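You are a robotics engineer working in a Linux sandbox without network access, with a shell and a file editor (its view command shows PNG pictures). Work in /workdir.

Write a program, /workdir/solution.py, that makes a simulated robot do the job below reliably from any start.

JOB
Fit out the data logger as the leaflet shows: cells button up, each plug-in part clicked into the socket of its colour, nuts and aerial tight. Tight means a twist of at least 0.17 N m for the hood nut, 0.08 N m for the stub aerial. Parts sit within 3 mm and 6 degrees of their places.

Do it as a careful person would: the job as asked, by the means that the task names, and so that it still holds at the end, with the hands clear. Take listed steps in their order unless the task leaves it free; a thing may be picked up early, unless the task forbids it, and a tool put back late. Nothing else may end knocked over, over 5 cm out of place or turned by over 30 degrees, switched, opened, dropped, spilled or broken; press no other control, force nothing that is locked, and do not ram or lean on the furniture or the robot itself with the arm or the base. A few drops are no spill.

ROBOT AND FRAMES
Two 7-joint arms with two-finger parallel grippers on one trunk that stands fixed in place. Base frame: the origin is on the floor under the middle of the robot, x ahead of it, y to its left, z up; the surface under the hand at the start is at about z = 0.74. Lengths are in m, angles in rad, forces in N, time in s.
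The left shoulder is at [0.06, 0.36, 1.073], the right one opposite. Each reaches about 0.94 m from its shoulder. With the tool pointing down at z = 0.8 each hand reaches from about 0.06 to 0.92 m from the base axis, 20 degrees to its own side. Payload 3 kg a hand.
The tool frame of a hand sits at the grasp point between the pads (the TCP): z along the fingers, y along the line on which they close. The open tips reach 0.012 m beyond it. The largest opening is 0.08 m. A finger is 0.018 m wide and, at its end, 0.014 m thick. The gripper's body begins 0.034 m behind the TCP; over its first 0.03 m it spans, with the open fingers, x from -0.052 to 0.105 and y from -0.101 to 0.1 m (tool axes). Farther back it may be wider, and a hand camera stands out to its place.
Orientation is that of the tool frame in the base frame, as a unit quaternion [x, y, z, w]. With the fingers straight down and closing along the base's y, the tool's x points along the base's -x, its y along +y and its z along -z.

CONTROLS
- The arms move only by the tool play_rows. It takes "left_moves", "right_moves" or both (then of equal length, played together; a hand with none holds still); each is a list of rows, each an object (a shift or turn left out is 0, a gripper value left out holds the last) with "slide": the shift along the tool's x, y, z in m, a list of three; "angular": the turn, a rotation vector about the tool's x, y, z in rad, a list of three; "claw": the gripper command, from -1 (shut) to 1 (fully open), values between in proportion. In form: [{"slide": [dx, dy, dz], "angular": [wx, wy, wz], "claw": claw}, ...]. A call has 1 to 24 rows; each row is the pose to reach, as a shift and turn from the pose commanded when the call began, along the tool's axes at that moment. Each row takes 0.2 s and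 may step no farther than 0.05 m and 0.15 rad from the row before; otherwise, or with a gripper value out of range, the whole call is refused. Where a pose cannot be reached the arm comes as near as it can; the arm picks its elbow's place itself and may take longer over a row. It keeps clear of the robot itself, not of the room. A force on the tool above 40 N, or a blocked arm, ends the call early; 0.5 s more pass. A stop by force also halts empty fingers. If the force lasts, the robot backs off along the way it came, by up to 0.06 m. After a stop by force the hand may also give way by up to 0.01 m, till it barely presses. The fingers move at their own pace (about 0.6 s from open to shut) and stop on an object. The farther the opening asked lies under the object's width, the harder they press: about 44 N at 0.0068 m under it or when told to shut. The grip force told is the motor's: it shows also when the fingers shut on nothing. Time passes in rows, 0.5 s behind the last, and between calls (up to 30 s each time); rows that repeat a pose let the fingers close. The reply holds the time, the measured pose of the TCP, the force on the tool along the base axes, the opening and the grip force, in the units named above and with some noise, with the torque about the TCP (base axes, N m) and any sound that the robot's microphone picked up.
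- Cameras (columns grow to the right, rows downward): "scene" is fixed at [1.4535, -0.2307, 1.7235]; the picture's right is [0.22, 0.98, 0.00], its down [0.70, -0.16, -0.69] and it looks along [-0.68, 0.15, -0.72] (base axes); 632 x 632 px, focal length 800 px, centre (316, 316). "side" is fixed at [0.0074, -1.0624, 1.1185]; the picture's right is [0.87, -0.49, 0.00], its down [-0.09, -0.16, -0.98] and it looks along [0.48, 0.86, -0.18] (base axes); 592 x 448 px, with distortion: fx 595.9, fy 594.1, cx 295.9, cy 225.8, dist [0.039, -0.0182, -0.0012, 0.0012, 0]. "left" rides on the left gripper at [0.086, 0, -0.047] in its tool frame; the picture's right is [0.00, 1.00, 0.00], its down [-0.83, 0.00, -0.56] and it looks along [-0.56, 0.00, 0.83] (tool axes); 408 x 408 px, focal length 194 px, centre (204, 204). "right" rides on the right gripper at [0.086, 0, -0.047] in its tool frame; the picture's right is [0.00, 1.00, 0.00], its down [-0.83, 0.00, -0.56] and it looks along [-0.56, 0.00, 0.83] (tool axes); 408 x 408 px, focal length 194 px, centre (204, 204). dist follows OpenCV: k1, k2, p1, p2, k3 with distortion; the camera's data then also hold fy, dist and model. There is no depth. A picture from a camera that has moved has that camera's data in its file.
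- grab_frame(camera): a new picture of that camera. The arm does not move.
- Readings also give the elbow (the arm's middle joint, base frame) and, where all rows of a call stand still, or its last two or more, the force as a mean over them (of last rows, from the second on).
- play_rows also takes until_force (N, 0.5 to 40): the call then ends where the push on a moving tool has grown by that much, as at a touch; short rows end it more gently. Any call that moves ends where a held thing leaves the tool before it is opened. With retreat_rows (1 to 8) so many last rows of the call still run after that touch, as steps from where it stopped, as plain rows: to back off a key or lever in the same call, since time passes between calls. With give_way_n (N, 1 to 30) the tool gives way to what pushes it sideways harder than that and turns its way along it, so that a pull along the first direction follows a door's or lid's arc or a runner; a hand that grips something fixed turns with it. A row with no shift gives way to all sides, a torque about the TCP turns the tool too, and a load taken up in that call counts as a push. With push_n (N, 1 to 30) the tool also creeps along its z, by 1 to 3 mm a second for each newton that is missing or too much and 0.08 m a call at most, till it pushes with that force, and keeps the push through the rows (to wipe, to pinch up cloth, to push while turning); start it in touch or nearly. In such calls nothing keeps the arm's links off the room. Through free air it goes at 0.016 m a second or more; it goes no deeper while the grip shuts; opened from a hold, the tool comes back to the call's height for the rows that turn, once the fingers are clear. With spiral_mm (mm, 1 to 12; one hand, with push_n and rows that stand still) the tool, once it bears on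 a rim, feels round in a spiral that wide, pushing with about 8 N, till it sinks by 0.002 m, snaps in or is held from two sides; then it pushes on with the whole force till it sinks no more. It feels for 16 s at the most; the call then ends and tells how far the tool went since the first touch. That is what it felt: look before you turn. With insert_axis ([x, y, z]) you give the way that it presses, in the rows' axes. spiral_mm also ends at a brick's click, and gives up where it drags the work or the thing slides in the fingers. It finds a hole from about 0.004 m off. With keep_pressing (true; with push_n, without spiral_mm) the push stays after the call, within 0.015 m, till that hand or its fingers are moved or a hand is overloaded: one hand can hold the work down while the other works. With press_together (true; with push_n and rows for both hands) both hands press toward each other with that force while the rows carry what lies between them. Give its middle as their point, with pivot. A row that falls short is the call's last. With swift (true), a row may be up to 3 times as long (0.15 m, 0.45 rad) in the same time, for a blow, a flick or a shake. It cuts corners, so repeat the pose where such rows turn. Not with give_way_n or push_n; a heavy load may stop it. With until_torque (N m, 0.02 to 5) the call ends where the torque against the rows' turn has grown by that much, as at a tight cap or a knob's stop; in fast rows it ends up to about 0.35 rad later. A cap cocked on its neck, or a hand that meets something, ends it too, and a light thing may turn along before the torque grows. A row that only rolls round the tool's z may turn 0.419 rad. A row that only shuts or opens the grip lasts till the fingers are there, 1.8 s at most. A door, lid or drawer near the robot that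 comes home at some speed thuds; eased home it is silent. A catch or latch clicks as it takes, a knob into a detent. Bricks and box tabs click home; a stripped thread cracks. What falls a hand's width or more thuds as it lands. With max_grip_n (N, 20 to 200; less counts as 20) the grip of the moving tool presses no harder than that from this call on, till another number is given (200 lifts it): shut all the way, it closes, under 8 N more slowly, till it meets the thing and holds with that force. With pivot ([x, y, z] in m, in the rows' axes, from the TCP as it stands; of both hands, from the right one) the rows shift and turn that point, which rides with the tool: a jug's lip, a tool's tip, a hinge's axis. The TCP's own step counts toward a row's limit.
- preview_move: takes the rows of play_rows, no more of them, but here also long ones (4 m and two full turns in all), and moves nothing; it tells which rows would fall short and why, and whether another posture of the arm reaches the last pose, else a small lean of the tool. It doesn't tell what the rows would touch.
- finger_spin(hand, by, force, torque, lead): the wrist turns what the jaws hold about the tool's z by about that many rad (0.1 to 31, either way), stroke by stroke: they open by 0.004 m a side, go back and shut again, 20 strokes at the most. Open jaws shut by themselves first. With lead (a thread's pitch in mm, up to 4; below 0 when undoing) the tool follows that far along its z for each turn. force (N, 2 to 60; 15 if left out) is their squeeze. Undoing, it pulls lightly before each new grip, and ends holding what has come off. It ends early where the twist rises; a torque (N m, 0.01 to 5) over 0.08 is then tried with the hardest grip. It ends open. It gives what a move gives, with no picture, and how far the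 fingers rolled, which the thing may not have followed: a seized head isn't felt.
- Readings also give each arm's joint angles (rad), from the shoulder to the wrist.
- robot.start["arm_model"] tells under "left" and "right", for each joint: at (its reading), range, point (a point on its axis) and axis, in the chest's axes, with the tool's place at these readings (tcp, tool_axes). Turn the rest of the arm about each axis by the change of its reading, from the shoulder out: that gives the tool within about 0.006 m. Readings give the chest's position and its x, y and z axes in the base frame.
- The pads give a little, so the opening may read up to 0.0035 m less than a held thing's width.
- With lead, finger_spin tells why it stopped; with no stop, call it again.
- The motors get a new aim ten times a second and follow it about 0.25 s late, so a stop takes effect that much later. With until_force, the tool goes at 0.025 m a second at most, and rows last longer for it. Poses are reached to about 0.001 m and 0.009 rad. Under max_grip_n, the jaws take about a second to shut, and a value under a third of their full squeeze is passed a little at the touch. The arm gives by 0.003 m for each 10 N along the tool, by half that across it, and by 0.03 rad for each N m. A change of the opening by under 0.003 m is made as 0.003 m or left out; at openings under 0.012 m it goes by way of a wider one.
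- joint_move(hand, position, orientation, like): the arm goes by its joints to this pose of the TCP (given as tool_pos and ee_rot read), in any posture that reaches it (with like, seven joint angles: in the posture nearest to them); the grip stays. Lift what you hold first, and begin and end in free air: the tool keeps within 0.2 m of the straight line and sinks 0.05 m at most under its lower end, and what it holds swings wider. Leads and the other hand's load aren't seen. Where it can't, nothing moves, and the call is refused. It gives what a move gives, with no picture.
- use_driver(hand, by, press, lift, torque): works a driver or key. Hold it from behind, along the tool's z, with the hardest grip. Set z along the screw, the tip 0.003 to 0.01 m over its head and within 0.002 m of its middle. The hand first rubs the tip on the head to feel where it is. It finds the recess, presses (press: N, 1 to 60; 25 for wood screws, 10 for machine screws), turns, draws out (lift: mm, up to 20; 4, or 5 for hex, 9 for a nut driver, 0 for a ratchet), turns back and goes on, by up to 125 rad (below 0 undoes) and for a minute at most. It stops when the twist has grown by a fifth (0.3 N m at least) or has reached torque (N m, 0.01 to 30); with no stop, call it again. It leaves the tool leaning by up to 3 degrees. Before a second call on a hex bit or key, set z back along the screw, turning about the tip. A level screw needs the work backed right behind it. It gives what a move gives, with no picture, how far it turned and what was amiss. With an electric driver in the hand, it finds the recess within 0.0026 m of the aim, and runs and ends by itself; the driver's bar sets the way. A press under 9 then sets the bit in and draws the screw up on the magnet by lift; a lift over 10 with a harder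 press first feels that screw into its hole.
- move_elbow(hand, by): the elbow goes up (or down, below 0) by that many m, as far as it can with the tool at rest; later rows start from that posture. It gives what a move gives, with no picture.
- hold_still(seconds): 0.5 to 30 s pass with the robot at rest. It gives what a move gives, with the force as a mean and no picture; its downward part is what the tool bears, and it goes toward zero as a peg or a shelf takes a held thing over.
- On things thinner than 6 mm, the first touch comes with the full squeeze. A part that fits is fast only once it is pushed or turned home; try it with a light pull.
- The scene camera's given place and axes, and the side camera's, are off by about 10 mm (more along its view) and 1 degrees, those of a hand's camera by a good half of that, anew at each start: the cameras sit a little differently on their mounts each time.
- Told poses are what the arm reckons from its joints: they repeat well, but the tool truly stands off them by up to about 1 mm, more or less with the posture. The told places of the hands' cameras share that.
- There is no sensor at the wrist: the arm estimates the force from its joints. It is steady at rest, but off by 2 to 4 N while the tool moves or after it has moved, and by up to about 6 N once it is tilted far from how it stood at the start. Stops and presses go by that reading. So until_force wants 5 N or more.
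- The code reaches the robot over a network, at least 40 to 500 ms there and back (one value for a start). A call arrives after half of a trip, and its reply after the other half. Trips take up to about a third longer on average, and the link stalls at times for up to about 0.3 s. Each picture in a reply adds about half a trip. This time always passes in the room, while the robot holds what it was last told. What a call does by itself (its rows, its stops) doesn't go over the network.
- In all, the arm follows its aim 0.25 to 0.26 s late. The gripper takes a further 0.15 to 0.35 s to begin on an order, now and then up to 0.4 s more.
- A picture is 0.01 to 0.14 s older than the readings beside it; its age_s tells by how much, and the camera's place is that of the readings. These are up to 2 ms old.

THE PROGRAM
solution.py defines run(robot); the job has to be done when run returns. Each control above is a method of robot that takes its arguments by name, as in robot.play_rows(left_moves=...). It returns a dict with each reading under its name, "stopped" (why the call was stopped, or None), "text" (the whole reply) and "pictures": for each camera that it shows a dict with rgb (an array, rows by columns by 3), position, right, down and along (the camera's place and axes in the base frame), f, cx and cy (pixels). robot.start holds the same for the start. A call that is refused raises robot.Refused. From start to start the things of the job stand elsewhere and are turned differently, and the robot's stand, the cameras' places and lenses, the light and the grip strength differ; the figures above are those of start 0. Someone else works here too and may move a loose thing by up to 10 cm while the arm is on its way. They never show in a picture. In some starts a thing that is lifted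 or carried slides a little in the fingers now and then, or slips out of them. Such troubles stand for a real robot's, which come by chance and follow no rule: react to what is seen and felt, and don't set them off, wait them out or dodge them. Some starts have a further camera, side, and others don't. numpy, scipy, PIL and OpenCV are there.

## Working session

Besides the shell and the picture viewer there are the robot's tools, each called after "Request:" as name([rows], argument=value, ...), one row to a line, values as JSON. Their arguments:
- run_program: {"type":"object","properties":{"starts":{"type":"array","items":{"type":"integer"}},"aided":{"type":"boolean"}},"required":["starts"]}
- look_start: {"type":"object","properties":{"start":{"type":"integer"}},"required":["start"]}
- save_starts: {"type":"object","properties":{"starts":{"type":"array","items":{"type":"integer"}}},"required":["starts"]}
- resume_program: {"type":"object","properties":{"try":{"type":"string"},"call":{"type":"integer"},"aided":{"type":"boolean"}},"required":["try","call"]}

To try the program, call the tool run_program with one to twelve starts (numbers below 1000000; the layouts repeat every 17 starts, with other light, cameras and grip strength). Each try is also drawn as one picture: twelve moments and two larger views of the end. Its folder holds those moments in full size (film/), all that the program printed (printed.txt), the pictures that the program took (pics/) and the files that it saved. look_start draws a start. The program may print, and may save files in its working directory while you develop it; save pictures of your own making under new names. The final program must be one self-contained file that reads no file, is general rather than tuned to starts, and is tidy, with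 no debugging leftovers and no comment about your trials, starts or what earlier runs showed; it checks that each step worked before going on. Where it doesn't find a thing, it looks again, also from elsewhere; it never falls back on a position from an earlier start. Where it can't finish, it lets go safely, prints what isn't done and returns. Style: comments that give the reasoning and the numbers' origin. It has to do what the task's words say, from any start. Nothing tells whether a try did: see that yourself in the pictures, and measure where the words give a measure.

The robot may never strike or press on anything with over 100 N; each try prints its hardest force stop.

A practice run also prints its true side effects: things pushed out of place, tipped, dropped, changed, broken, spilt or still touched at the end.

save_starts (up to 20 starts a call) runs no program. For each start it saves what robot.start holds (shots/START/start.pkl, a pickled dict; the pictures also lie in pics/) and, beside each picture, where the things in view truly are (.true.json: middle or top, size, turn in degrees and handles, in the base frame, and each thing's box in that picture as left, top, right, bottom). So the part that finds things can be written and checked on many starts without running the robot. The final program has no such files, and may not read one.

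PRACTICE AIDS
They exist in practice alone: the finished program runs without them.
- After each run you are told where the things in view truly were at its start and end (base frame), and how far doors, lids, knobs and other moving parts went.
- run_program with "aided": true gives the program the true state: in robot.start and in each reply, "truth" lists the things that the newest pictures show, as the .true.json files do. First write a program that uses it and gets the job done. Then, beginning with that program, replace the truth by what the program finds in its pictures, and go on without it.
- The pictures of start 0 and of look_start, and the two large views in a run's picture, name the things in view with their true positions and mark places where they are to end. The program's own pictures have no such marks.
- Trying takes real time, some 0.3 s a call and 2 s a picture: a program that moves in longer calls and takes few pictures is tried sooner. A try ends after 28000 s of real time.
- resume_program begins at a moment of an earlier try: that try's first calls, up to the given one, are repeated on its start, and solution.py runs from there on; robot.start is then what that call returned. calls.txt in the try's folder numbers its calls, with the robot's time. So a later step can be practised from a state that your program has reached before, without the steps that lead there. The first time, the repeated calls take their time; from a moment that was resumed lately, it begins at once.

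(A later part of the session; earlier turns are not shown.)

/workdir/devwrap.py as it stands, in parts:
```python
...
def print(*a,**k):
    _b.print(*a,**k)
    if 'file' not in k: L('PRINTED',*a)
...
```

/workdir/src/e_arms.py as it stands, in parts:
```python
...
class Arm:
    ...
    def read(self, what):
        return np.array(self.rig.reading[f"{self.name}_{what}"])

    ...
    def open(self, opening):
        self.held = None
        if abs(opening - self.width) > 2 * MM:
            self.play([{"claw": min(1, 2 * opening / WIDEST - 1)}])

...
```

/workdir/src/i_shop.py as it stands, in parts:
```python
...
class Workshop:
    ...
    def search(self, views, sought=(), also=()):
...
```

```bash
cd /workdir; cat devwrap.py; python - <<'P'
import glob,re
for f in sorted(glob.glob('runs/0*/log.txt')):
    if int(f[5:8])<10: continue
    L=open(f).read().split('\n')
    for l in L:
        m=re.search(r'track (.*?) moved .*? q (\S+) .*tilt (\d+)/(\d+)',l)
        if m and abs(int(m[3])-int(m[4]))>9: print(f[5:-8],l.strip()[:140])
P
```

```text
# ================= development harness (not part of the final program)
import pickle, time as _time, traceback, os
np.set_printoptions(precision=1, suppress=True, linewidth=200)
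class _D: robot=None; truth=None; log=None; calls=0; job=None; pics=0; t=0; rec=[]
def L(*a): print(f'[{_D.t:6.1f} c{_D.calls} p{_D.pics}]',*a,file=_D.log,flush=True)
_KN={'lithium cell':CELL,'desiccant canister':CANISTER,'blade fuse':MODULES[2],'memory module':MODULES[1],'radio module':MODULES[0],'hood nut':NUT,'circuit board':BOARD,'logger hood':HOOD}
def _err(p):
    if not _D.truth or not hasattr(p,'kind'): return ''
    c=[t for t in _D.truth if _KN.get(t['name']) is p.kind or (t['name']=='terminal plug' and p.kind in PLUGS)]
    if not c: return ''
    mid=carry(p.pose,p.shape.middle); t=min(c,key=lambda t:np.linalg.norm(t['centre']-mid))
    return f" ERR {(mid-t['centre'])*1000} tilt {angle_between(p.pose[:3,2],Z)/DEG:.0f}/{t['tilt']}"
def _d6(d): return np.r_[d[:3]*1000,d[3:]/DEG]
class _Proxy:
    def __init__(s,r): s._r=r; s.start=r.start; s.Refused=r.Refused
    def __getattr__(s,n):
        f=getattr(s._r,n)
        def g(**k):
            _D.calls+=1
            try: r=f(**k)
            except s._r.Refused as e: L('REFUSED',n,str(e)[:300]); L('   args',k); pickle.dump((n,str(e)),_D.recf); raise
            rr={a:b for a,b in r.items() if a not in('pictures',)}
            if n=='grab_frame':
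                _D.pics+=1; _D.truth=r.get('truth')
                rr['pictures']={c:{**p,'rgb':cv2.imencode('.png',np.asarray(p['rgb']))[1]} for c,p in r['pictures'].items() if c==k['camera']}
            else: _D.t=r['time_s']
            _D.rec.append((n,rr)); pickle.dump((n,rr),_D.recf); _D.recf.flush()
            extra=[l for l in r['text'].split('\n') if any(w in l for w in('heard','went since','rolled','felt','short','note'))]
            opts={a:b for a,b in k.items() if not a.endswith('_moves') and a not in('seconds','camera','max_grip_n','insert_axis','position','orientation','like')}
            if r['stopped'] or extra or (opts and list(opts) not in(['until_force'],['hand'])):
                h=k.get('hand') or ('left' if 'left_moves' in k else 'right')
                L('   call',n,opts,'->',r['stopped'],extra,np.array(r[h+'_tool_pos'])*1000,'F',r[h+'_contact_force'],'w',r[h+'_width'])
            return r
        return g
def _wrap(cls,name,after=None,before=None):
    f=getattr(cls,name)
    def g(self,*a,**k):
        pre=before(self,*a,**k) if before else None
        try: r=f(self,*a,**k)
        except Trouble as e:
            if not getattr(e,'seen',0): e.seen=1; L('TROUBLE in',name,':',e)
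            raise
        if after: after(self,r,pre,*a,**k)
        return r
    setattr(cls,name,g)
def _pl(p):
    if p.arm is None: return 'NONE'
    g=p.grasp; l,y=lean_and_yaw(g.pose)
    return f'{g.part.name} {p.arm.name} {p.role} cost {p.cost:.1f}/{g.cost:.1f} yaw {y/DEG:.0f} lean {np.linalg.norm(l)/DEG:.0f} w {g.width*1000:.0f}/{g.opening*1000:.0f} at {g.pose[:3,3]*1000}'
def _pp(p): return f'{p.name} {p.place*1000} q {getattr(p,"quality",0):.2f}{_err(p)}'
_wrap(Search,'track',lambda s,r,pre,p,sh,tu,axes=np.eye(3):L('   track',p.name,'moved',_d6(np.kron(np.eye(2),axes).T@difference(p.pose,pre)),f'q {p.quality:.2f}',_err(p)),lambda s,p,*a,**k:p.pose)
_wrap(Workshop,'inspect',lambda s,r,pre,p:L('  inspect',len(r),_pp(p),'moved',round(distance(pre,p.pose)*1000,1)),lambda s,p:p.pose)
_wrap(Workshop,'survey',lambda s,r,pre,*a:pre and L('  survey missing',[k.name for k in s.missing()]),lambda s,*a:s.missing())
_wrap(Search,'find',lambda s,r,pre,k,m,reach,ph=None:ph is not None and [L('  found',len(r),'of',len(k),'in',len(s.views),'views')]+[L('     ' if len(k)>5 else '  +',_pp(p)) for p in r])
_wrap(Workshop,'calibrate',lambda s,r,pre,a:L('  calibrate',a.name,len(r),difference(a.mount,a.told_mount)*1000,s.base.place*1000))
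_wrap(Job,'pick',None,lambda s,a,g,v:L('  pick',_pl(_D.plans.get(id(g)))))
_D.plans={}
_wrap(Job,'plan',lambda s,r,pre,*a:_D.plans.__setitem__(id(r.grasp),r))
_wrap(Job,'hand_over',lambda s,r,pre,*a:L('  handed over w',r.width))
_wrap(Job,'park',lambda s,r,pre,a:L('  parked',_pp(s.loose[-1])))
_wrap(Arm,'push',lambda a,r,pre,g,f:L('  push: before',pre,'after',(a.pose-g)[:3,3]*1000,'click' if a.rig.clicks>_D.clicks else ''),lambda a,g,f:(a.pose-g)[:3,3]*1000)
_wrap(Job,'insert',lambda s,r,pre,a,st,g:L('  inserted',r,(a.pose-g)[:3,3]*1000),lambda s,a,st,g:setattr(_D,'clicks',s.rig.clicks))
_wrap(Job,'confirm',lambda s,r,pre,st:L('  FITTED',st.name))
for _n in('fit','tighten','fetch','drive_home','recheck'): _wrap(Job,_n)
_wrap(Arm,'jiggle',lambda a,r,pre:L('  jiggle moved',(a.pose-pre)[:3,3]*1000),lambda a:a.pose)
for _n in('travel','seek_gone'): _wrap(Workshop,_n)
_KINDS=[s.kind for s in STEPS]; _D.clicks=0
def _snap(j):
    L('STEP',j.todo[0].name,f'cpu {_time.process_time():.0f}'); _D.job=j
    if j.seating: return
    st=dict(base=j.base.pose,loose=[(_KINDS.index(p.kind),p.pose,p.moves) for p in j.loose],fitted=[(_KINDS.index(p.kind),p.pose,0) for p in j.fitted],steps=[STEPS.index(p.step) for p in j.fitted],
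            arms=[{k:v for k,v in a.__dict__.items() if k not in('rig','held')} for a in j.arms],calls=_D.calls,reading={k:v for k,v in j.rig.reading.items() if k!='pictures'})
    pickle.dump(st,open(f'state{_D.calls:04}.pkl','wb'))
_wrap(Job,'advance',None,_snap)
def _restore(robot,st):
    j=Job.__new__(Job); j.rig=Rig.__new__(Rig); j.rig.robot=robot; j.rig.reading=st['reading']; j.arms=j.rig.arms=[Arm.__new__(Arm) for _ in range(2)]
    for a,d in zip(j.arms,st['arms']): a.__dict__.update(d); a.rig=j.rig; a.held=None
    j.base=Thing(BASE,st['base']); j.doubted=j.seating=None; j.gone=[]; j.phantoms=[]; j.failures=[]; j.rig.clicks=0
    def mk(i,p,m): q=Part(_KINDS[i],p); q.moves=m; return q
    j.loose=[mk(*x) for x in st['loose']]; j.fitted=[mk(*x) for x in st['fitted']]; j.jolted=False
    for p,i in zip(j.fitted,st.get('steps',range(17))): p.step=STEPS[i]
    return j
import builtins as _b
def print(*a,**k):
    _b.print(*a,**k)
    if 'file' not in k: L('PRINTED',*a)
# development: lets go of a carried part on purpose, to practise the recovery. drops.json: {start: {step name: share of the last swing}}
_D.drops={}; _D.aiming=False
_aim=Job.aim
def _aim2(self,arm,step):
    _D.aiming=step.name
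    try: return _aim(self,arm,step)
    finally: _D.aiming=None
Job.aim=_aim2
_swing=Arm.swing_to
def _swing2(self,goal):
    if self.held and _D.aiming in _D.drops:
        t=_D.drops.pop(_D.aiming); q=self.solve(self.pose)
        q=self.read('joint angles') if q is None else q
        _swing(self,self.forward(q+t*(self.solve(goal)-q))[0]); L('  TEST DROP',self.held.name,self.pose[:3,3]*1000)
        self.rig.robot.play_rows(**{self.name+'_moves':[{'claw':min(1,2*(self.width+0.008)/WIDEST-1)},{},{}]})
        self.play([{'claw':-1}])
    _swing(self,goal)
Arm.swing_to=_swing2
_ch=Job.check_hold
def _ch2(self,arm,views,also=()):
    if also and arm.held.kind in (CELL,CANISTER) and _D.drops.get('handover',0)>0:
        _D.drops['handover']-=1; L('  TEST DROP',arm.held.name,arm.pose[:3,3]*1000)
        self.rig.robot.play_rows(**{arm.name+'_moves':[{'claw':min(1,2*(arm.width+0.008)/WIDEST-1)},{},{}]})
        arm.play([{'claw':-1}])
    return _ch(self,arm,views,also)
Job.check_hold=_ch2
_run=run
def run(robot):
    import json,re
    _D.log=open('log.txt','w'); _D.recf=open('rec.pkl','wb')
    pickle.dump({k:v for k,v in robot.start.items()},_D.recf)
    n=re.findall(r'start(\d+)',os.getcwd())[-1]
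    if os.path.exists('/workdir/drops.json'): _D.drops=json.load(open('/workdir/drops.json')).get(n,{})
    robot=_Proxy(robot)
    try:
        if robot.start.get('time_s',1)>0:
            st=pickle.load(open('/workdir/resume.pkl','rb')); _D.calls=st['calls']; j=_restore(robot,st)
            j.rig.call('hold_still',seconds=0.5)
            if os.path.exists('/workdir/hook.py'): exec(open('/workdir/hook.py').read(),dict(globals(),j=j))
            else:
                try:
                    while j.todo: j.persist(j.advance)
                except Trouble as e: print('gave up',e)
                j.clear_hands()
        else: _run(robot)
    except BaseException:
        L(traceback.format_exc()); print('CRASH',traceback.format_exc()[-300:])
    L('END',f'cpu {_time.process_time():.0f}')
014_start2 [ 618.4 c313 p67]    track desiccant canister moved [-0.5 -0.4 -0.   0.  -0.  -0. ] q -0.63  ERR [-45.6 -88.8   7.5] tilt 0/90
016_start1 [ 238.5 c141 p36]    track cell moved [ 1.7 -0.3  0.   0.   0.  -0.5] q -0.39  ERR [71.4 36.2 11.9] tilt 0/90
016_start11 [1265.0 c731 p139]    track radio module moved [ 0.  -0.5 -0.  -0.   0.   0.9] q 0.26  ERR [ 0.5 -3.3  3.5] tilt 63/80
016_start12 [ 966.4 c603 p117]    track yellow plug moved [-1.4 -0.   2.6 -0.  18.3 -0. ] q 0.34  ERR [-0.  -0.6 -2.6] tilt 18/1
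016_start12 [ 987.4 c615 p118]    track yellow plug moved [ 1.5  0.9  1.4  0.2 -0.7 -0.3] q 0.42  ERR [ 0.3 -1.7 -1.3] tilt 1/22
018_start22 [1272.1 c880 p170]    track hood moved [ 0.2  0.8 -0.6 -0.   0.   1. ] q 0.32  ERR [ 7.9  7.6 -2.3] tilt 0/20
018_start22 [1292.8 c897 p174]    track hood moved [-0.6  0.3 -0.5 -0.  -0.   0.9] q 0.38  ERR [ 5.6  5.7 -1.4] tilt 5/20
018_start22 [1314.3 c915 p178]    track hood moved [ 1.1  2.3 -0.2  0.  -0.   1. ] q 0.34  ERR [ 7.1  7.5 -1.6] tilt 0/20
018_start31 [ 846.3 c531 p112]    track white plug moved [-1.7 -0.   1.9  0.  13.8 -0. ] q 0.20  ERR [ 0.3  0.1 -3.4] tilt 103/89
019_start35 [1340.7 c844 p192]    track yellow plug moved [ 0.4 -0.5 -0.  -0.  -0.  -1.8] q 0.20  ERR [2.1 3.4 3.1] tilt 10/64
019_start35 [1354.6 c852 p193]    track yellow plug moved [ 0.2  0.  -0.2  0.1 -0.  -0. ] q -0.11  ERR [-3.  -3.2  3.6] tilt 0/56
019_start35 [1354.6 c852 p193]    track yellow plug moved [ 1.5 -0.   5.1  0.   9.9 -0. ] q 0.04  ERR [-2.2 -2.2 -1.6] tilt 10/56
019_start39 [1093.0 c666 p136]    track radio module moved [-2.6 -0.8 -0.9  0.3 -6.8 -0.3] q -0.11  ERR [  49.9 -243.8   12.2] tilt 24/90
019_start39 [1108.8 c675 p139]    track radio module moved [ 0.1 -0.1 -3.7  1.7 -3.3 -0.3] q -0.12  ERR [  53.8 -257.8    9.2] tilt 24/90
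019_start39 [1123.1 c684 p142]    track radio module moved [-1.8  1.2 -0.7 -0.  -3.5 -1.5] q -0.14  ERR [  51.1 -200.1   14.3] tilt 28/90
019_start39 [1137.2 c693 p145]    track radio module moved [-3.1 -0.7 -1.6 -1.  -6.9  2.6] q -0.11  ERR [  49.7 -253.    13.4] tilt 26/90
019_start39 [1262.6 c773 p168]    track radio module moved [-3.4  3.4  0.  -0.   0.   1.4] q -0.34  ERR [-212.8 -354.4   13.5] tilt 15/90
019_start39 [1335.2 c813 p178]    track radio module moved [ 2.9  2.1 -0.   0.   0.  -0.7] q -0.05  ERR [-208.2 -371.1   13. ] tilt 22/90
019_start39 [1639.1 c995 p216]    track fuse moved [-0.   0.9 -0.   0.   0.  -0.6] q 0.34  ERR [ 1.9  4.  -4.7] tilt 0/90
019_start39 [1651.9 c1004 p217]    track fuse moved [-0.5 -0.1 -0.2 -0.   0.  -0. ] q 0.34  ERR [ 0.1  3.  -4. ] tilt 0/90
019_start39 [1651.9 c1004 p217]    track fuse moved [ 1.2 -0.1  0.2 -0.  -0.3 -0. ] q 0.37  ERR [ 0.1  4.7 -4.4] tilt 1/90
019_start39 [1661.2 c1011 p218]    track fuse moved [ 2.4  0.  -0.1  0.   0.1 -0. ] q 0.16  ERR [ 5.6  0.1 -3.9] tilt 0/90
019_start39 [1661.2 c1011 p218]    track fuse moved [ 2.5  0.  -0.1  0.   1.5  0. ] q 0.17  ERR [ 5.7  0.1 -3.9] tilt 1/90
019_start45 [ 137.3 c81 p25]    track nut moved [-2.3 -0.6 -1.3 -0.6 -1.4  0.7] q -0.20  ERR [-26.4 111.2  14.8] tilt 88/0
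019_start45 [1071.2 c686 p180]    track circuit board moved [ 0.2  2.  -0.1  0.   0.  -0.1] q 0.04  ERR [1.6 1.6 6.8] tilt 8/166
019_start45 [1122.0 c720 p190]    track circuit board moved [ 0.4  1.8 -0.3  0.   0.  -0.1] q 0.04  ERR [1.6 1.3 7. ] tilt 8/166
019_start45 [1155.9 c741 p194]    track circuit board moved [ 0.1 -0.6 -0.3  0.   0.   0.2] q 0.12  ERR [ 0.  -0.9  5.8] tilt 0/171
020_start51 [ 764.1 c447 p95]    track white plug moved [ -1.6   0.3   0.2   0.1 -11.    0. ] q 0.26  ERR [ 1.1  0.9 -3.2] tilt 79/94
020_start66 [1357.6 c869 p170]    track memory module moved [ 2.  -3.6  0.1 -0.   0.  -0.6] q 0.25  ERR [ 3.3 -0.8 -7.3] tilt 90/67
020_start66 [1431.3 c922 p183]    track memory module moved [ 0.3 -0.  -0.   0.   0.   0. ] q 0.42  ERR [-0.7 -0.4 -2.4] tilt 90/102
020_start66 [1431.3 c922 p183]    track memory module moved [ 0.4 -0.  -0.1  0.   0.2  0. ] q 0.42  ERR [-0.7 -0.4 -2.3] tilt 90/102
025_start112 [1525.9 c921 p1]    track fuse moved [ 1.7  0.4  7.6 -0.1  0.9  0.2] q 0.56  ERR [-0.7 -2.4  3.1] tilt 1/12
025_start112 [1542.9 c932 p4]    track fuse moved [ 0.6  0.5 -5.5 -0.5  1.8 -0.2] q 0.43  ERR [-1.7 -2.2 -9.9] tilt 2/12
028_start108 [ 489.3 c241 p60]    track cell moved [ 1.   0.1 -0.9  0.1 -0.   0. ] q 0.17  ERR [-0.1 -0.7 -0. ] tilt 90/119
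028_start108 [ 489.3 c241 p60]    track cell moved [ 1.3  0.1 -1.4  0.1  0.8  0. ] q 0.15  ERR [-0.3 -0.5  0.5] tilt 90/119
028_start112 [ 207.3 c115 p32]    track cell moved [-1.3  0.1  0.5  0.   0.1  0. ] q -0.02  ERR [-9.4  9.8 -0.6] tilt 0/42
028_start112 [ 207.3 c115 p32]    track cell moved [ -1.1   0.1  -2.9   0.  -25.    0. ] q 0.09  ERR [-9.5  9.9  2.8] tilt 25/42
028_start112 [ 220.9 c123 p33]    track cell moved [-0.9 -4.  -2.1  2.7  0.5 -0. ] q 0.27  ERR [-15.2  13.7  -2.6] tilt 3/67
028_start112 [ 231.8 c133 p36]    track cell moved [-2.1 -1.8  0.5  0.6 -0.2 -0. ] q 0.06  ERR [-16.5  15.9   0.1] tilt 1/67
028_start112 [ 276.4 c164 p46]    track cell moved [-0.5 -2.8  0.1  0.   0.   6.7] q 0.47  ERR [ 0.7 -3.6 -8.9] tilt 90/67
028_start112 [ 290.8 c173 p47]    track cell moved [-1.4  0.1 -1.6  0.2 -0.  -0.2] q 0.26  ERR [-4.2  4.6 -4.9] tilt 90/75
028_start112 [ 290.8 c173 p47]    track cell moved [-1.2  0.1 -1.6  0.1 -5.5 -0.1] q 0.22  ERR [-4.   4.5 -4.9] tilt 90/75
```

```bash
cd /workdir; cat rec.py; cat lib.py | head -40; cat chk.py; cat t44.py; cat t41.py; nproc
```

```text
import pickle,sys,numpy as np
def recs(path):
    f=open(path+'/rec.pkl','rb'); out=[pickle.load(f)]
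    while True:
        try: out.append(pickle.load(f))
        except EOFError: return out
if __name__=='__main__':
    r=recs(sys.argv[1]); h=sys.argv[2]
    for i in range(int(sys.argv[3]),int(sys.argv[4])+1):
        n,x=r[i]
        if isinstance(x,str) or n=='grab_frame': print(i,n,x if isinstance(x,str) else ''); continue
        print(i,n,round(x['time_s'],1),np.round(np.array(x[h+'_tool_pos'])*1000,1),x[h+'_ee_rot'],'F',x[h+'_contact_force'],'w',x[h+'_width'],'q',x[h+'_joint angles'],x['stopped'])
        if len(sys.argv)>5: print('    ',x['text'][:int(sys.argv[5])])
# offline helpers: loads src/*.py into this namespace
import glob,pickle,time,sys
for _f in sorted(glob.glob('/workdir/src/*.py')): exec(compile(open(_f).read(),_f,'exec'))
np.set_printoptions(precision=2,suppress=True,linewidth=170)
def load(path):
    kit,start,log=pickle.load(open(path+'/log.pkl','rb'))
    class Rb: pass
    Rb.start=start; rig=Rig(Rb); out=[]
    for tag,h,r,s in log:
        rig.reading=s; a=rig.arms[h=='right']; v=View(a,r['pictures'][h]); v.tag=tag; v.truth=r.get('truth'); v.raw=r['pictures'][h]['rgb']; out.append(v)
    return kit,rig,out
def draw(v,things,sc=3,crop=None,flip=True):
    im=cv2.resize(v.raw[:,:,::-1],None,fx=sc,fy=sc,interpolation=cv2.INTER_CUBIC).copy()
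    for t in things:
        i,_=t.shape.visible_edges(carry(inverse(t.pose),v.eye))
        for p in v.project(carry(t.pose,t.shape.points[i])):
            if abs(p).max()<2000: cv2.circle(im,tuple(np.round((p+0.5)*sc-0.5).astype(int)),1 if sc>2.5 else 0,(0,255,0),-1)
    if crop is not None:
        c=v.project(crop[0]); r=crop[1]*v.f/np.linalg.norm(crop[0]-v.eye)
        im=cv2.getRectSubPix(im,(int(2*r*sc),int(2*r*sc)),tuple(np.clip(c,0,407)*sc))
    return im[::-1,::-1] if flip else im
def tile(ims,cols,size,name='v/a.png',tags=None):
    o=[]
    for i,im in enumerate(ims):
        k=min(size/im.shape[1],size/im.shape[0]); r=cv2.resize(im,None,fx=k,fy=k,interpolation=cv2.INTER_AREA if k<1 else cv2.INTER_LINEAR)[:size,:size]
        if r.ndim==2: r=np.dstack([r]*3)
        c=np.zeros((size,size,3),np.uint8); c[:r.shape[0],:r.shape[1]]=r
        if tags: cv2.putText(c,str(tags[i]),(3,14),0,0.45,(0,255,255),1)
        o.append(c)
    while len(o)%cols: o.append(o[0]*0)
    cv2.imwrite('/workdir/'+name,np.vstack([np.hstack(o[i:i+cols]) for i in range(0,len(o),cols)]))
def calibrated(n,run='009'):
    import os
    kit,rig,vs=load(f'/workdir/runs/{run}_start{n}')
    f=f'/workdir/v/cal_{run}_{n}.pkl'
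    if not os.path.exists(f):
        out=[]
        for a in rig.arms:
            mine=[v for v in vs if v.arm is a and v.tag in('start','base','hood','survey')]
            bv=[v for v in mine if v.tag=='base']
# crude undefined-name and unused-name check
import ast,builtins,sys,glob,re,collections
src=''.join(open(f).read() for f in sorted(glob.glob('src/*.py'))); t=ast.parse(src)
defined=set(dir(builtins))
for n in ast.walk(t):
    if isinstance(n,ast.Name) and isinstance(n.ctx,ast.Store): defined.add(n.id)
    elif isinstance(n,(ast.FunctionDef,ast.ClassDef)): defined.add(n.name)
    elif isinstance(n,ast.arg): defined.add(n.arg)
    elif isinstance(n,ast.alias): defined.add(n.asname or n.name)
    elif isinstance(n,ast.ExceptHandler): defined.add(n.name)
print('undefined',{n.id for n in ast.walk(t) if isinstance(n,ast.Name) and n.id not in defined})
attrs={n.attr for n in ast.walk(t) if isinstance(n,ast.Attribute) and isinstance(n.ctx,ast.Store)}|{n.name for n in ast.walk(t) if isinstance(n,ast.FunctionDef)}|defined
print('attrs?',{n.attr for n in ast.walk(t) if isinstance(n,ast.Attribute) and isinstance(n.value,ast.Name) and n.value.id in('self','arm','part','kind','step','grasp','plan','seating','giver','taker','other','room','view','job') and n.attr not in attrs})
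c=collections.Counter(re.findall(r'\w+',src)); print('once',[w for w in attrs-set(dir(builtins)) if w and c[w]==1])
print('long',sum(len(l)>110 for l in src.split('\n')))
# force against commanded offset in the logged pushes
from lib import *
import re
rows=[]
for d in sorted(glob.glob('runs/0[12]*_start*')):
    if not re.search(r'runs/0(19|20)',d): continue
    r=recs(d); step=None
    for l in open(d+'/log.txt'):
        if ' STEP ' in l: step=l.split('STEP ')[1].split(' cpu')[0]
        m=re.search(r' c(\d+) .*push: before \[(.*?)\] after \[(.*?)\] (\w*)',l)
        if not m or step=='circuit board': continue
        n=int(m[1]); a=np.array(m[3].split(),float); b=np.array(m[2].split(),float)
        if r[n][1]['stopped']: rows.append((d,step,'stop',None)); continue
        x=r[n-1][1]; h=max(('left','right'),key=lambda h:x[h+'_contact_force'][2])
        p=np.array(x[h+'_tool_pos']); F=np.array(x[h+'_contact_force']); F0=np.array(r[n][1][h+'_contact_force'])
        out=p-(0.06,0.36 if h=='left' else -0.36,1.073); R=np.hypot(*out[:2]); u=out[:2]/R; v=np.array([-u[1],u[0]])
        off=a+(p-np.array(r[n][1][h+'_tool_pos']))*1000
        rows.append((d,step,h,np.r_[R,-off[:2]@u,-off[:2]@v,-11.6-off[2],F[:2]@u,F[:2]@v,F[2],b[:2]@u,b[:2]@v,m[4]=='click']))
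pickle.dump(rows,open('v/push.pkl','wb'))
print(len(rows),sum(x[2]=='stop' for x in rows))
for h in('left','right'):
    A=np.array([x[3] for x in rows if x[2]==h]); print(h,len(A)); print(' R  cmd(rad,tan,z)  F(rad,tan,z) before(rad,tan) click'); print(A.mean(0),'\n',A.std(0))
    for lo,hi in((0,.55),(.55,.62),(.62,.69),(.69,.76),(.76,1)):
        B=A[(A[:,0]>=lo)&(A[:,0]<hi)]
        if len(B): print(lo,hi,len(B),B.mean(0),B.std(0)[[1,4,6]])
import cv2,glob,sys,numpy as np
ims=[]
for d in sorted(glob.glob('runs/%s_start*'%sys.argv[1])):
    f=glob.glob(d+'/film/11_*.png')[0]
    im=cv2.imread(f)[:,120:520]
    im=cv2.resize(im[60:360,100:400],(450,450),interpolation=cv2.INTER_CUBIC)
    cv2.putText(im,d[-8:],(5,20),0,0.6,(0,255,255),2)
    ims.append(im)
while len(ims)%4: ims.append(ims[0]*0)
cv2.imwrite('v/a.png',np.vstack([np.hstack(ims[i:i+4]) for i in range(0,len(ims),4)]))
2
```

```bash
cd /workdir; tail -30 lib.py; cat t42.py | head -50; sed -n 1,60p src/d_vision.py; for d in runs/028_start*; do grep -h "track" $d/log.txt | awk -v d=$d '{for(i=1;i<=NF;i++) if($i=="q" && $(i+1)<0.2) print d, $0}' ; done | cut -c1-170
```

```text
    tilt=angle_between(p.pose[:3,2],Z)/DEG
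    return np.linalg.norm(mid-t['centre'])*1000,abs(tilt-t['tilt'])
def show(p,truth,lim=(2.5,9)):
    e=errors(p,truth)
    if e is None or e[0]>lim[0] or e[1]>lim[1] or p.quality<0.3: print('   ',compare(p,truth),round(p.quality,2))
from rec import recs
def replay(path,upto=10**9):
    """views of a dev run, by call number; mounts from the first state file"""
    import os
    r=recs(path)
    class Rb: start=r[0]
    rig=Rig(Rb); st=pickle.load(open(sorted(glob.glob(path+'/state*.pkl'))[0],'rb'))
    for a,d in zip(rig.arms,st['arms']): a.mount=d['mount']; a.light=d['light']
    out={}
    for i,(n,x) in enumerate(r[1:upto+1],1):
        if isinstance(x,str): continue
        if n=='grab_frame':
            (h,p),=x['pictures'].items(); p={**p,'rgb':cv2.imdecode(p['rgb'],1)}
            v=View(rig.arms[h=='right'],p); v.raw=p['rgb']; v.truth=x.get('truth'); v.call=i; out[i]=v
        else: rig.reading=x
    rig.kit=st['base']
    return rig,out
def state(path,call):
    f=[f for f in sorted(glob.glob(path+'/state*.pkl')) if int(f[-8:-4])<=call][-1]
    st=pickle.load(open(f,'rb')); K=[s.kind for s in STEPS]
    w=Job.__new__(Job); w.base=Thing(BASE,st['base']); w.gone=[]; w.phantoms=[]; w.failures=[]; w.seating=w.doubted=None
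    def mk(i,p,m): q=Part(K[i],p); q.moves=m; return q
    w.loose=[mk(*x[:3]) for x in st['loose']]; w.fitted=[mk(*x[:3]) for x in st['fitted']]; w.jolted=False
    for p,i in zip(w.fitted,st.get('steps',range(17))): p.step=STEPS[i]
    return w
# the cocked fuse of 022_start112, tracked offline with several ranges
from lib import *
import json
r=recs('runs/024_start112'); st=pickle.load(open('runs/024_start112/state0068.pkl','rb'))
class Rb: start=r[0]
rig=Rig(Rb)
for a,d in zip(rig.arms,st['arms']): a.mount=d['mount']; a.light=d['light']
def view(n,w=0.08):
    f=glob.glob(f'runs/022_start112/pics/{n}_*.json')[0]; h=f[:-5].split('_')[-1]; a=rig.arms[h=='right']
    p=json.load(open(f)); p['rgb']=cv2.imread(f[:-5]+'.png')[:,:,::-1].copy()
    t=told_pose(p)@inverse(a.told_mount)
    rig.reading={**rig.reading,h+'_tool_pos':t[:3,3],h+'_ee_rot':Rotation.from_matrix(t[:3,:3]).as_quat(),h+'_width':w}
    v=View(a,p); v.raw=p['rgb']; return v
j=state('runs/024_start112',68)
def setup(n):
    j.fitted=[]
    for s in STEPS[:n]:
        p=Part(s.kind,j.seat_of(s)[1]); p.step=s; j.fitted.append(p)
    j.loose=[p for p in j.loose if p.kind in(HOOD,NUT,AERIAL)]
if __name__=='__main__':
  for name,n,sets in (('cocked',13,([view(971,0.022)],[view(971,0.022)]+[view(k) for k in(976,979,982)],[view(k) for k in(976,979,982)],[view(k) for k in(1128,1131,1134)],[view(k) for k in(1202,1205,1211)])),
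                    ('empty',13,([view(907,0.012)],[view(k) for k in(871,877,920)])),):
    setup(n); part=j.fitted[-1]; seat=part.pose
    for vs in sets:
        for sh,tu in (((1,1,5),(2,2,1)),((2,2,5),(6,6,2)),((2,2,5),(10,10,2))):
            part.pose=seat; q=j.search(vs,[part]).track(part,sh,tu)
            tip=carry(part.pose,part.shape.corners[:,2].min()*Z)-carry(seat,part.shape.corners[:,2].min()*Z)
            print(name,len(vs),sh,tu,f'q {q:.2f}',(part.place-seat[:3,3])*1000,'tip',tip*1000,'tilt %.1f'%(angle_between(part.pose[:3,2],Z)/DEG))


# ---------------------------------------------------------------- pictures

# Each material in logarithms, against the bare table beside it: brightness, its spread,
# redness (red over green) and blueness (blue over the other two). Measured in close-ups.
COLOURS = {"mat": (-0.6, 0.16, -0.1, 0.22), "table": (-0.02, 0.1, 0, 0),
           "clear": (-0.5, 0.6, -0.03, 0.08), "white": (0.05, 0.22, 0, 0.02),
           "silver": (-0.17, 0.35, 0, 0.02), "black": (-0.88, 0.27, -0.01, 0.065),
           "red": (-0.5, 0.3, 0.78, -0.42), "yellow": (-0.25, 0.3, 0.12, -0.92),
           "blue": (-0.25, 0.3, -0.41, 0.56), "pink": (-0.15, 0.3, 0.46, 0.09),
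           "purple": (-0.75, 0.3, 0.27, 0.48), "orange": (-0.45, 0.3, 0.42, -0.77),
           "gold": (-0.1, 0.4, 0.15, -0.6), "green": (-0.75, 0.3, -0.6, -0.05)}


class Thing:
    """A shape at a pose in the base frame."""

    def __init__(self, shape, pose):
        self.shape, self.pose = shape, pose

    @property
    def place(self):
        return self.pose[:3, 3]

    def pieces(self):
        """The corners of each solid."""
        return [carry(self.pose, solid.corners) for solid in self.shape.solids]

    def hides(self, points, eye):
        back = inverse(self.pose)
        return self.shape.hides(carry(back, points), carry(back, eye))


def pieces_of(things):
    return [corners for thing in things for corners in thing.pieces()]


def sample(image, pixels):
    """The image's values between its pixels, for an array of rows of (column, row) pairs."""
    return cv2.remap(image, pixels.astype(np.float32), None, cv2.INTER_LINEAR,
                     borderMode=cv2.BORDER_REPLICATE)


class View:
    """A picture from a hand camera."""

    def __init__(self, arm, picture):
        self.arm = arm
        # The camera's told axes have more digits than the tool's quaternion.
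        axes = told_pose(picture)[:3, :3] @ arm.told_mount[:3, :3].T
        self.tool = frame(arm.pose[:3, 3], axes)
        self.hand = Thing(hand_shape(round(arm.width * 1e4)), self.tool)
        self.f, self.centre = picture["f"], np.array([picture["cx"], picture["cy"]]) - 0.5
        self.rgb = cv2.GaussianBlur(np.asarray(picture["rgb"], np.float32), (0, 0), 0.7)
        self.size = np.array(self.rgb.shape[1::-1])

    @property
    def camera(self):
        return self.tool @ self.arm.mount
runs/028_start108 [ 489.3 c241 p60]    track cell moved [ 1.   0.1 -0.9  0.1 -0.   0. ] q 0.17  ERR [-0.1 -0.7 -0. ] tilt 90/119
runs/028_start108 [ 489.3 c241 p60]    track cell moved [ 1.3  0.1 -1.4  0.1  0.8  0. ] q 0.15  ERR [-0.3 -0.5  0.5] tilt 90/119
runs/028_start108 [ 558.5 c273 p66]    track cell moved [-0.3  0.1 -0.8  0.   0.3 -0. ] q 0.02  ERR [1.2 1.5 1.6] tilt 45/45
runs/028_start108 [ 558.5 c273 p66]    track cell moved [ 0.   0.2 -1.   0.   0.6 -0. ] q 0.04  ERR [1.1 1.1 1.5] tilt 46/45
runs/028_start108 [ 783.6 c385 p90]    track cell moved [-0.2  0.1 -0.  -0.   0.3  0.2] q 0.04  ERR [ 0.  -0.6  0.2] tilt 45/45
runs/028_start108 [ 783.6 c385 p90]    track cell moved [-0.2  0.1  0.3  0.  -2.1 -0.4] q 0.05  ERR [ 0.  -0.8 -0.1] tilt 43/45
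runs/028_start112 [ 207.3 c115 p32]    track cell moved [-1.3  0.1  0.5  0.   0.1  0. ] q -0.02  ERR [-9.4  9.8 -0.6] tilt 0/42
runs/028_start112 [ 207.3 c115 p32]    track cell moved [ -1.1   0.1  -2.9   0.  -25.    0. ] q 0.09  ERR [-9.5  9.9  2.8] tilt 25/42
runs/028_start112 [ 231.8 c133 p36]    track cell moved [-2.1 -1.8  0.5  0.6 -0.2 -0. ] q 0.06  ERR [-16.5  15.9   0.1] tilt 1/67
runs/028_start112 [ 356.9 c204 p53]    track cell moved [-0.2  0.   0.5  0.   0.5  0.1] q 0.05  ERR [-0.1  1.1  0.5] tilt 46/46
runs/028_start112 [ 356.9 c204 p53]    track cell moved [-0.1  0.   0.5  0.   0.9  0.1] q 0.05  ERR [-0.1  1.   0.5] tilt 46/46
runs/028_start112 [1209.0 c723 p141]    track radio module moved [-0.2  0.   0.9 -0.1 -0.2  0.1] q 0.06  ERR [-0.3  0.3 -0.7] tilt 0/0
runs/028_start112 [1209.0 c723 p141]    track radio module moved [0.5 0.1 0.4 0.  1.8 0.1] q 0.06  ERR [-0.4 -0.4 -0.2] tilt 2/0
runs/028_start125 [ 482.8 c314 p70]    track circuit board moved [ 2.3 -0.2  6.3 -0.1  0.3  0.3] q 0.17  ERR [ 0.4 -2.   1.7] tilt 0/5
runs/028_start126 [ 313.5 c182 p43]    track cell moved [ 0.4 -0.2 -0.2  0.   0.1  0. ] q 0.14  ERR [-0.6  0.5  0.5] tilt 45/45
runs/028_start126 [ 313.5 c182 p43]    track cell moved [ 0.5 -0.2 -0.3  0.   0.5  0. ] q 0.14  ERR [-0.5  0.5  0.6] tilt 45/45
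runs/028_start127 [ 303.0 c190 p46]    track cell moved [ 0.2  0.2  0.2 -0.  -0.1 -0. ] q 0.15  ERR [0.3 1.  0.8] tilt 45/45
runs/028_start127 [ 303.0 c190 p46]    track cell moved [ 0.1  0.2  0.2  0.  -0.2 -0. ] q 0.16  ERR [0.2 1.  0.8] tilt 45/45
runs/028_start128 [ 322.4 c205 p50]    track desiccant canister moved [-0.1 -0.5  0.   0.   0.   0. ] q -0.53  ERR [60.8 44.8 -0.5] tilt 90/90
runs/028_start128 [ 641.5 c412 p88]    track yellow plug moved [ 0.2  0.2 -0.1 -0.   0.  -0.4] q 0.16  ERR [-0.4  0.7 -0.3] tilt 90/90
runs/028_start129 [ 287.3 c171 p42]    track cell moved [ 1.4  0.1  0.3 -0.   0.3  0.1] q 0.03  ERR [ 0.   0.7 -0.1] tilt 45/45
runs/028_start129 [ 287.3 c171 p42]    track cell moved [ 0.7  0.1  1.3  0.  -7.2 -0. ] q 0.09  ERR [-0.   1.9 -0.4] tilt 38/45
runs/028_start129 [1313.3 c850 p167]    track radio module moved [-0.1  0.1  0.9 -0.  -0.2  0.1] q 0.07  ERR [-0.4 -0.3 -0.3] tilt 0/1
runs/028_start129 [1313.3 c850 p167]    track radio module moved [ 1.6  0.1 -0.3  0.   4.7  0. ] q 0.08  ERR [-0.4 -2.   0.9] tilt 5/1
runs/028_start130 [ 426.5 c288 p66]    track cell moved [-0.1  0.1 -0.6 -0.   0.   0.1] q 0.13  ERR [0.8 1.  0.6] tilt 45/45
runs/028_start130 [ 426.5 c288 p66]    track cell moved [-0.1  0.1 -0.7 -0.   0.1  0.1] q 0.13  ERR [0.8 1.  0.6] tilt 45/45
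runs/028_start130 [1201.5 c814 p163]    track radio module moved [ 0.7  0.  -0.2 -0.1 -0.1  0.1] q 0.11  ERR [0.7 0.4 0. ] tilt 0/1
runs/028_start130 [1201.5 c814 p163]    track radio module moved [ 0.7  0.  -0.2 -0.1 -0.1  0.1] q 0.10  ERR [0.7 0.4 0. ] tilt 0/1
```

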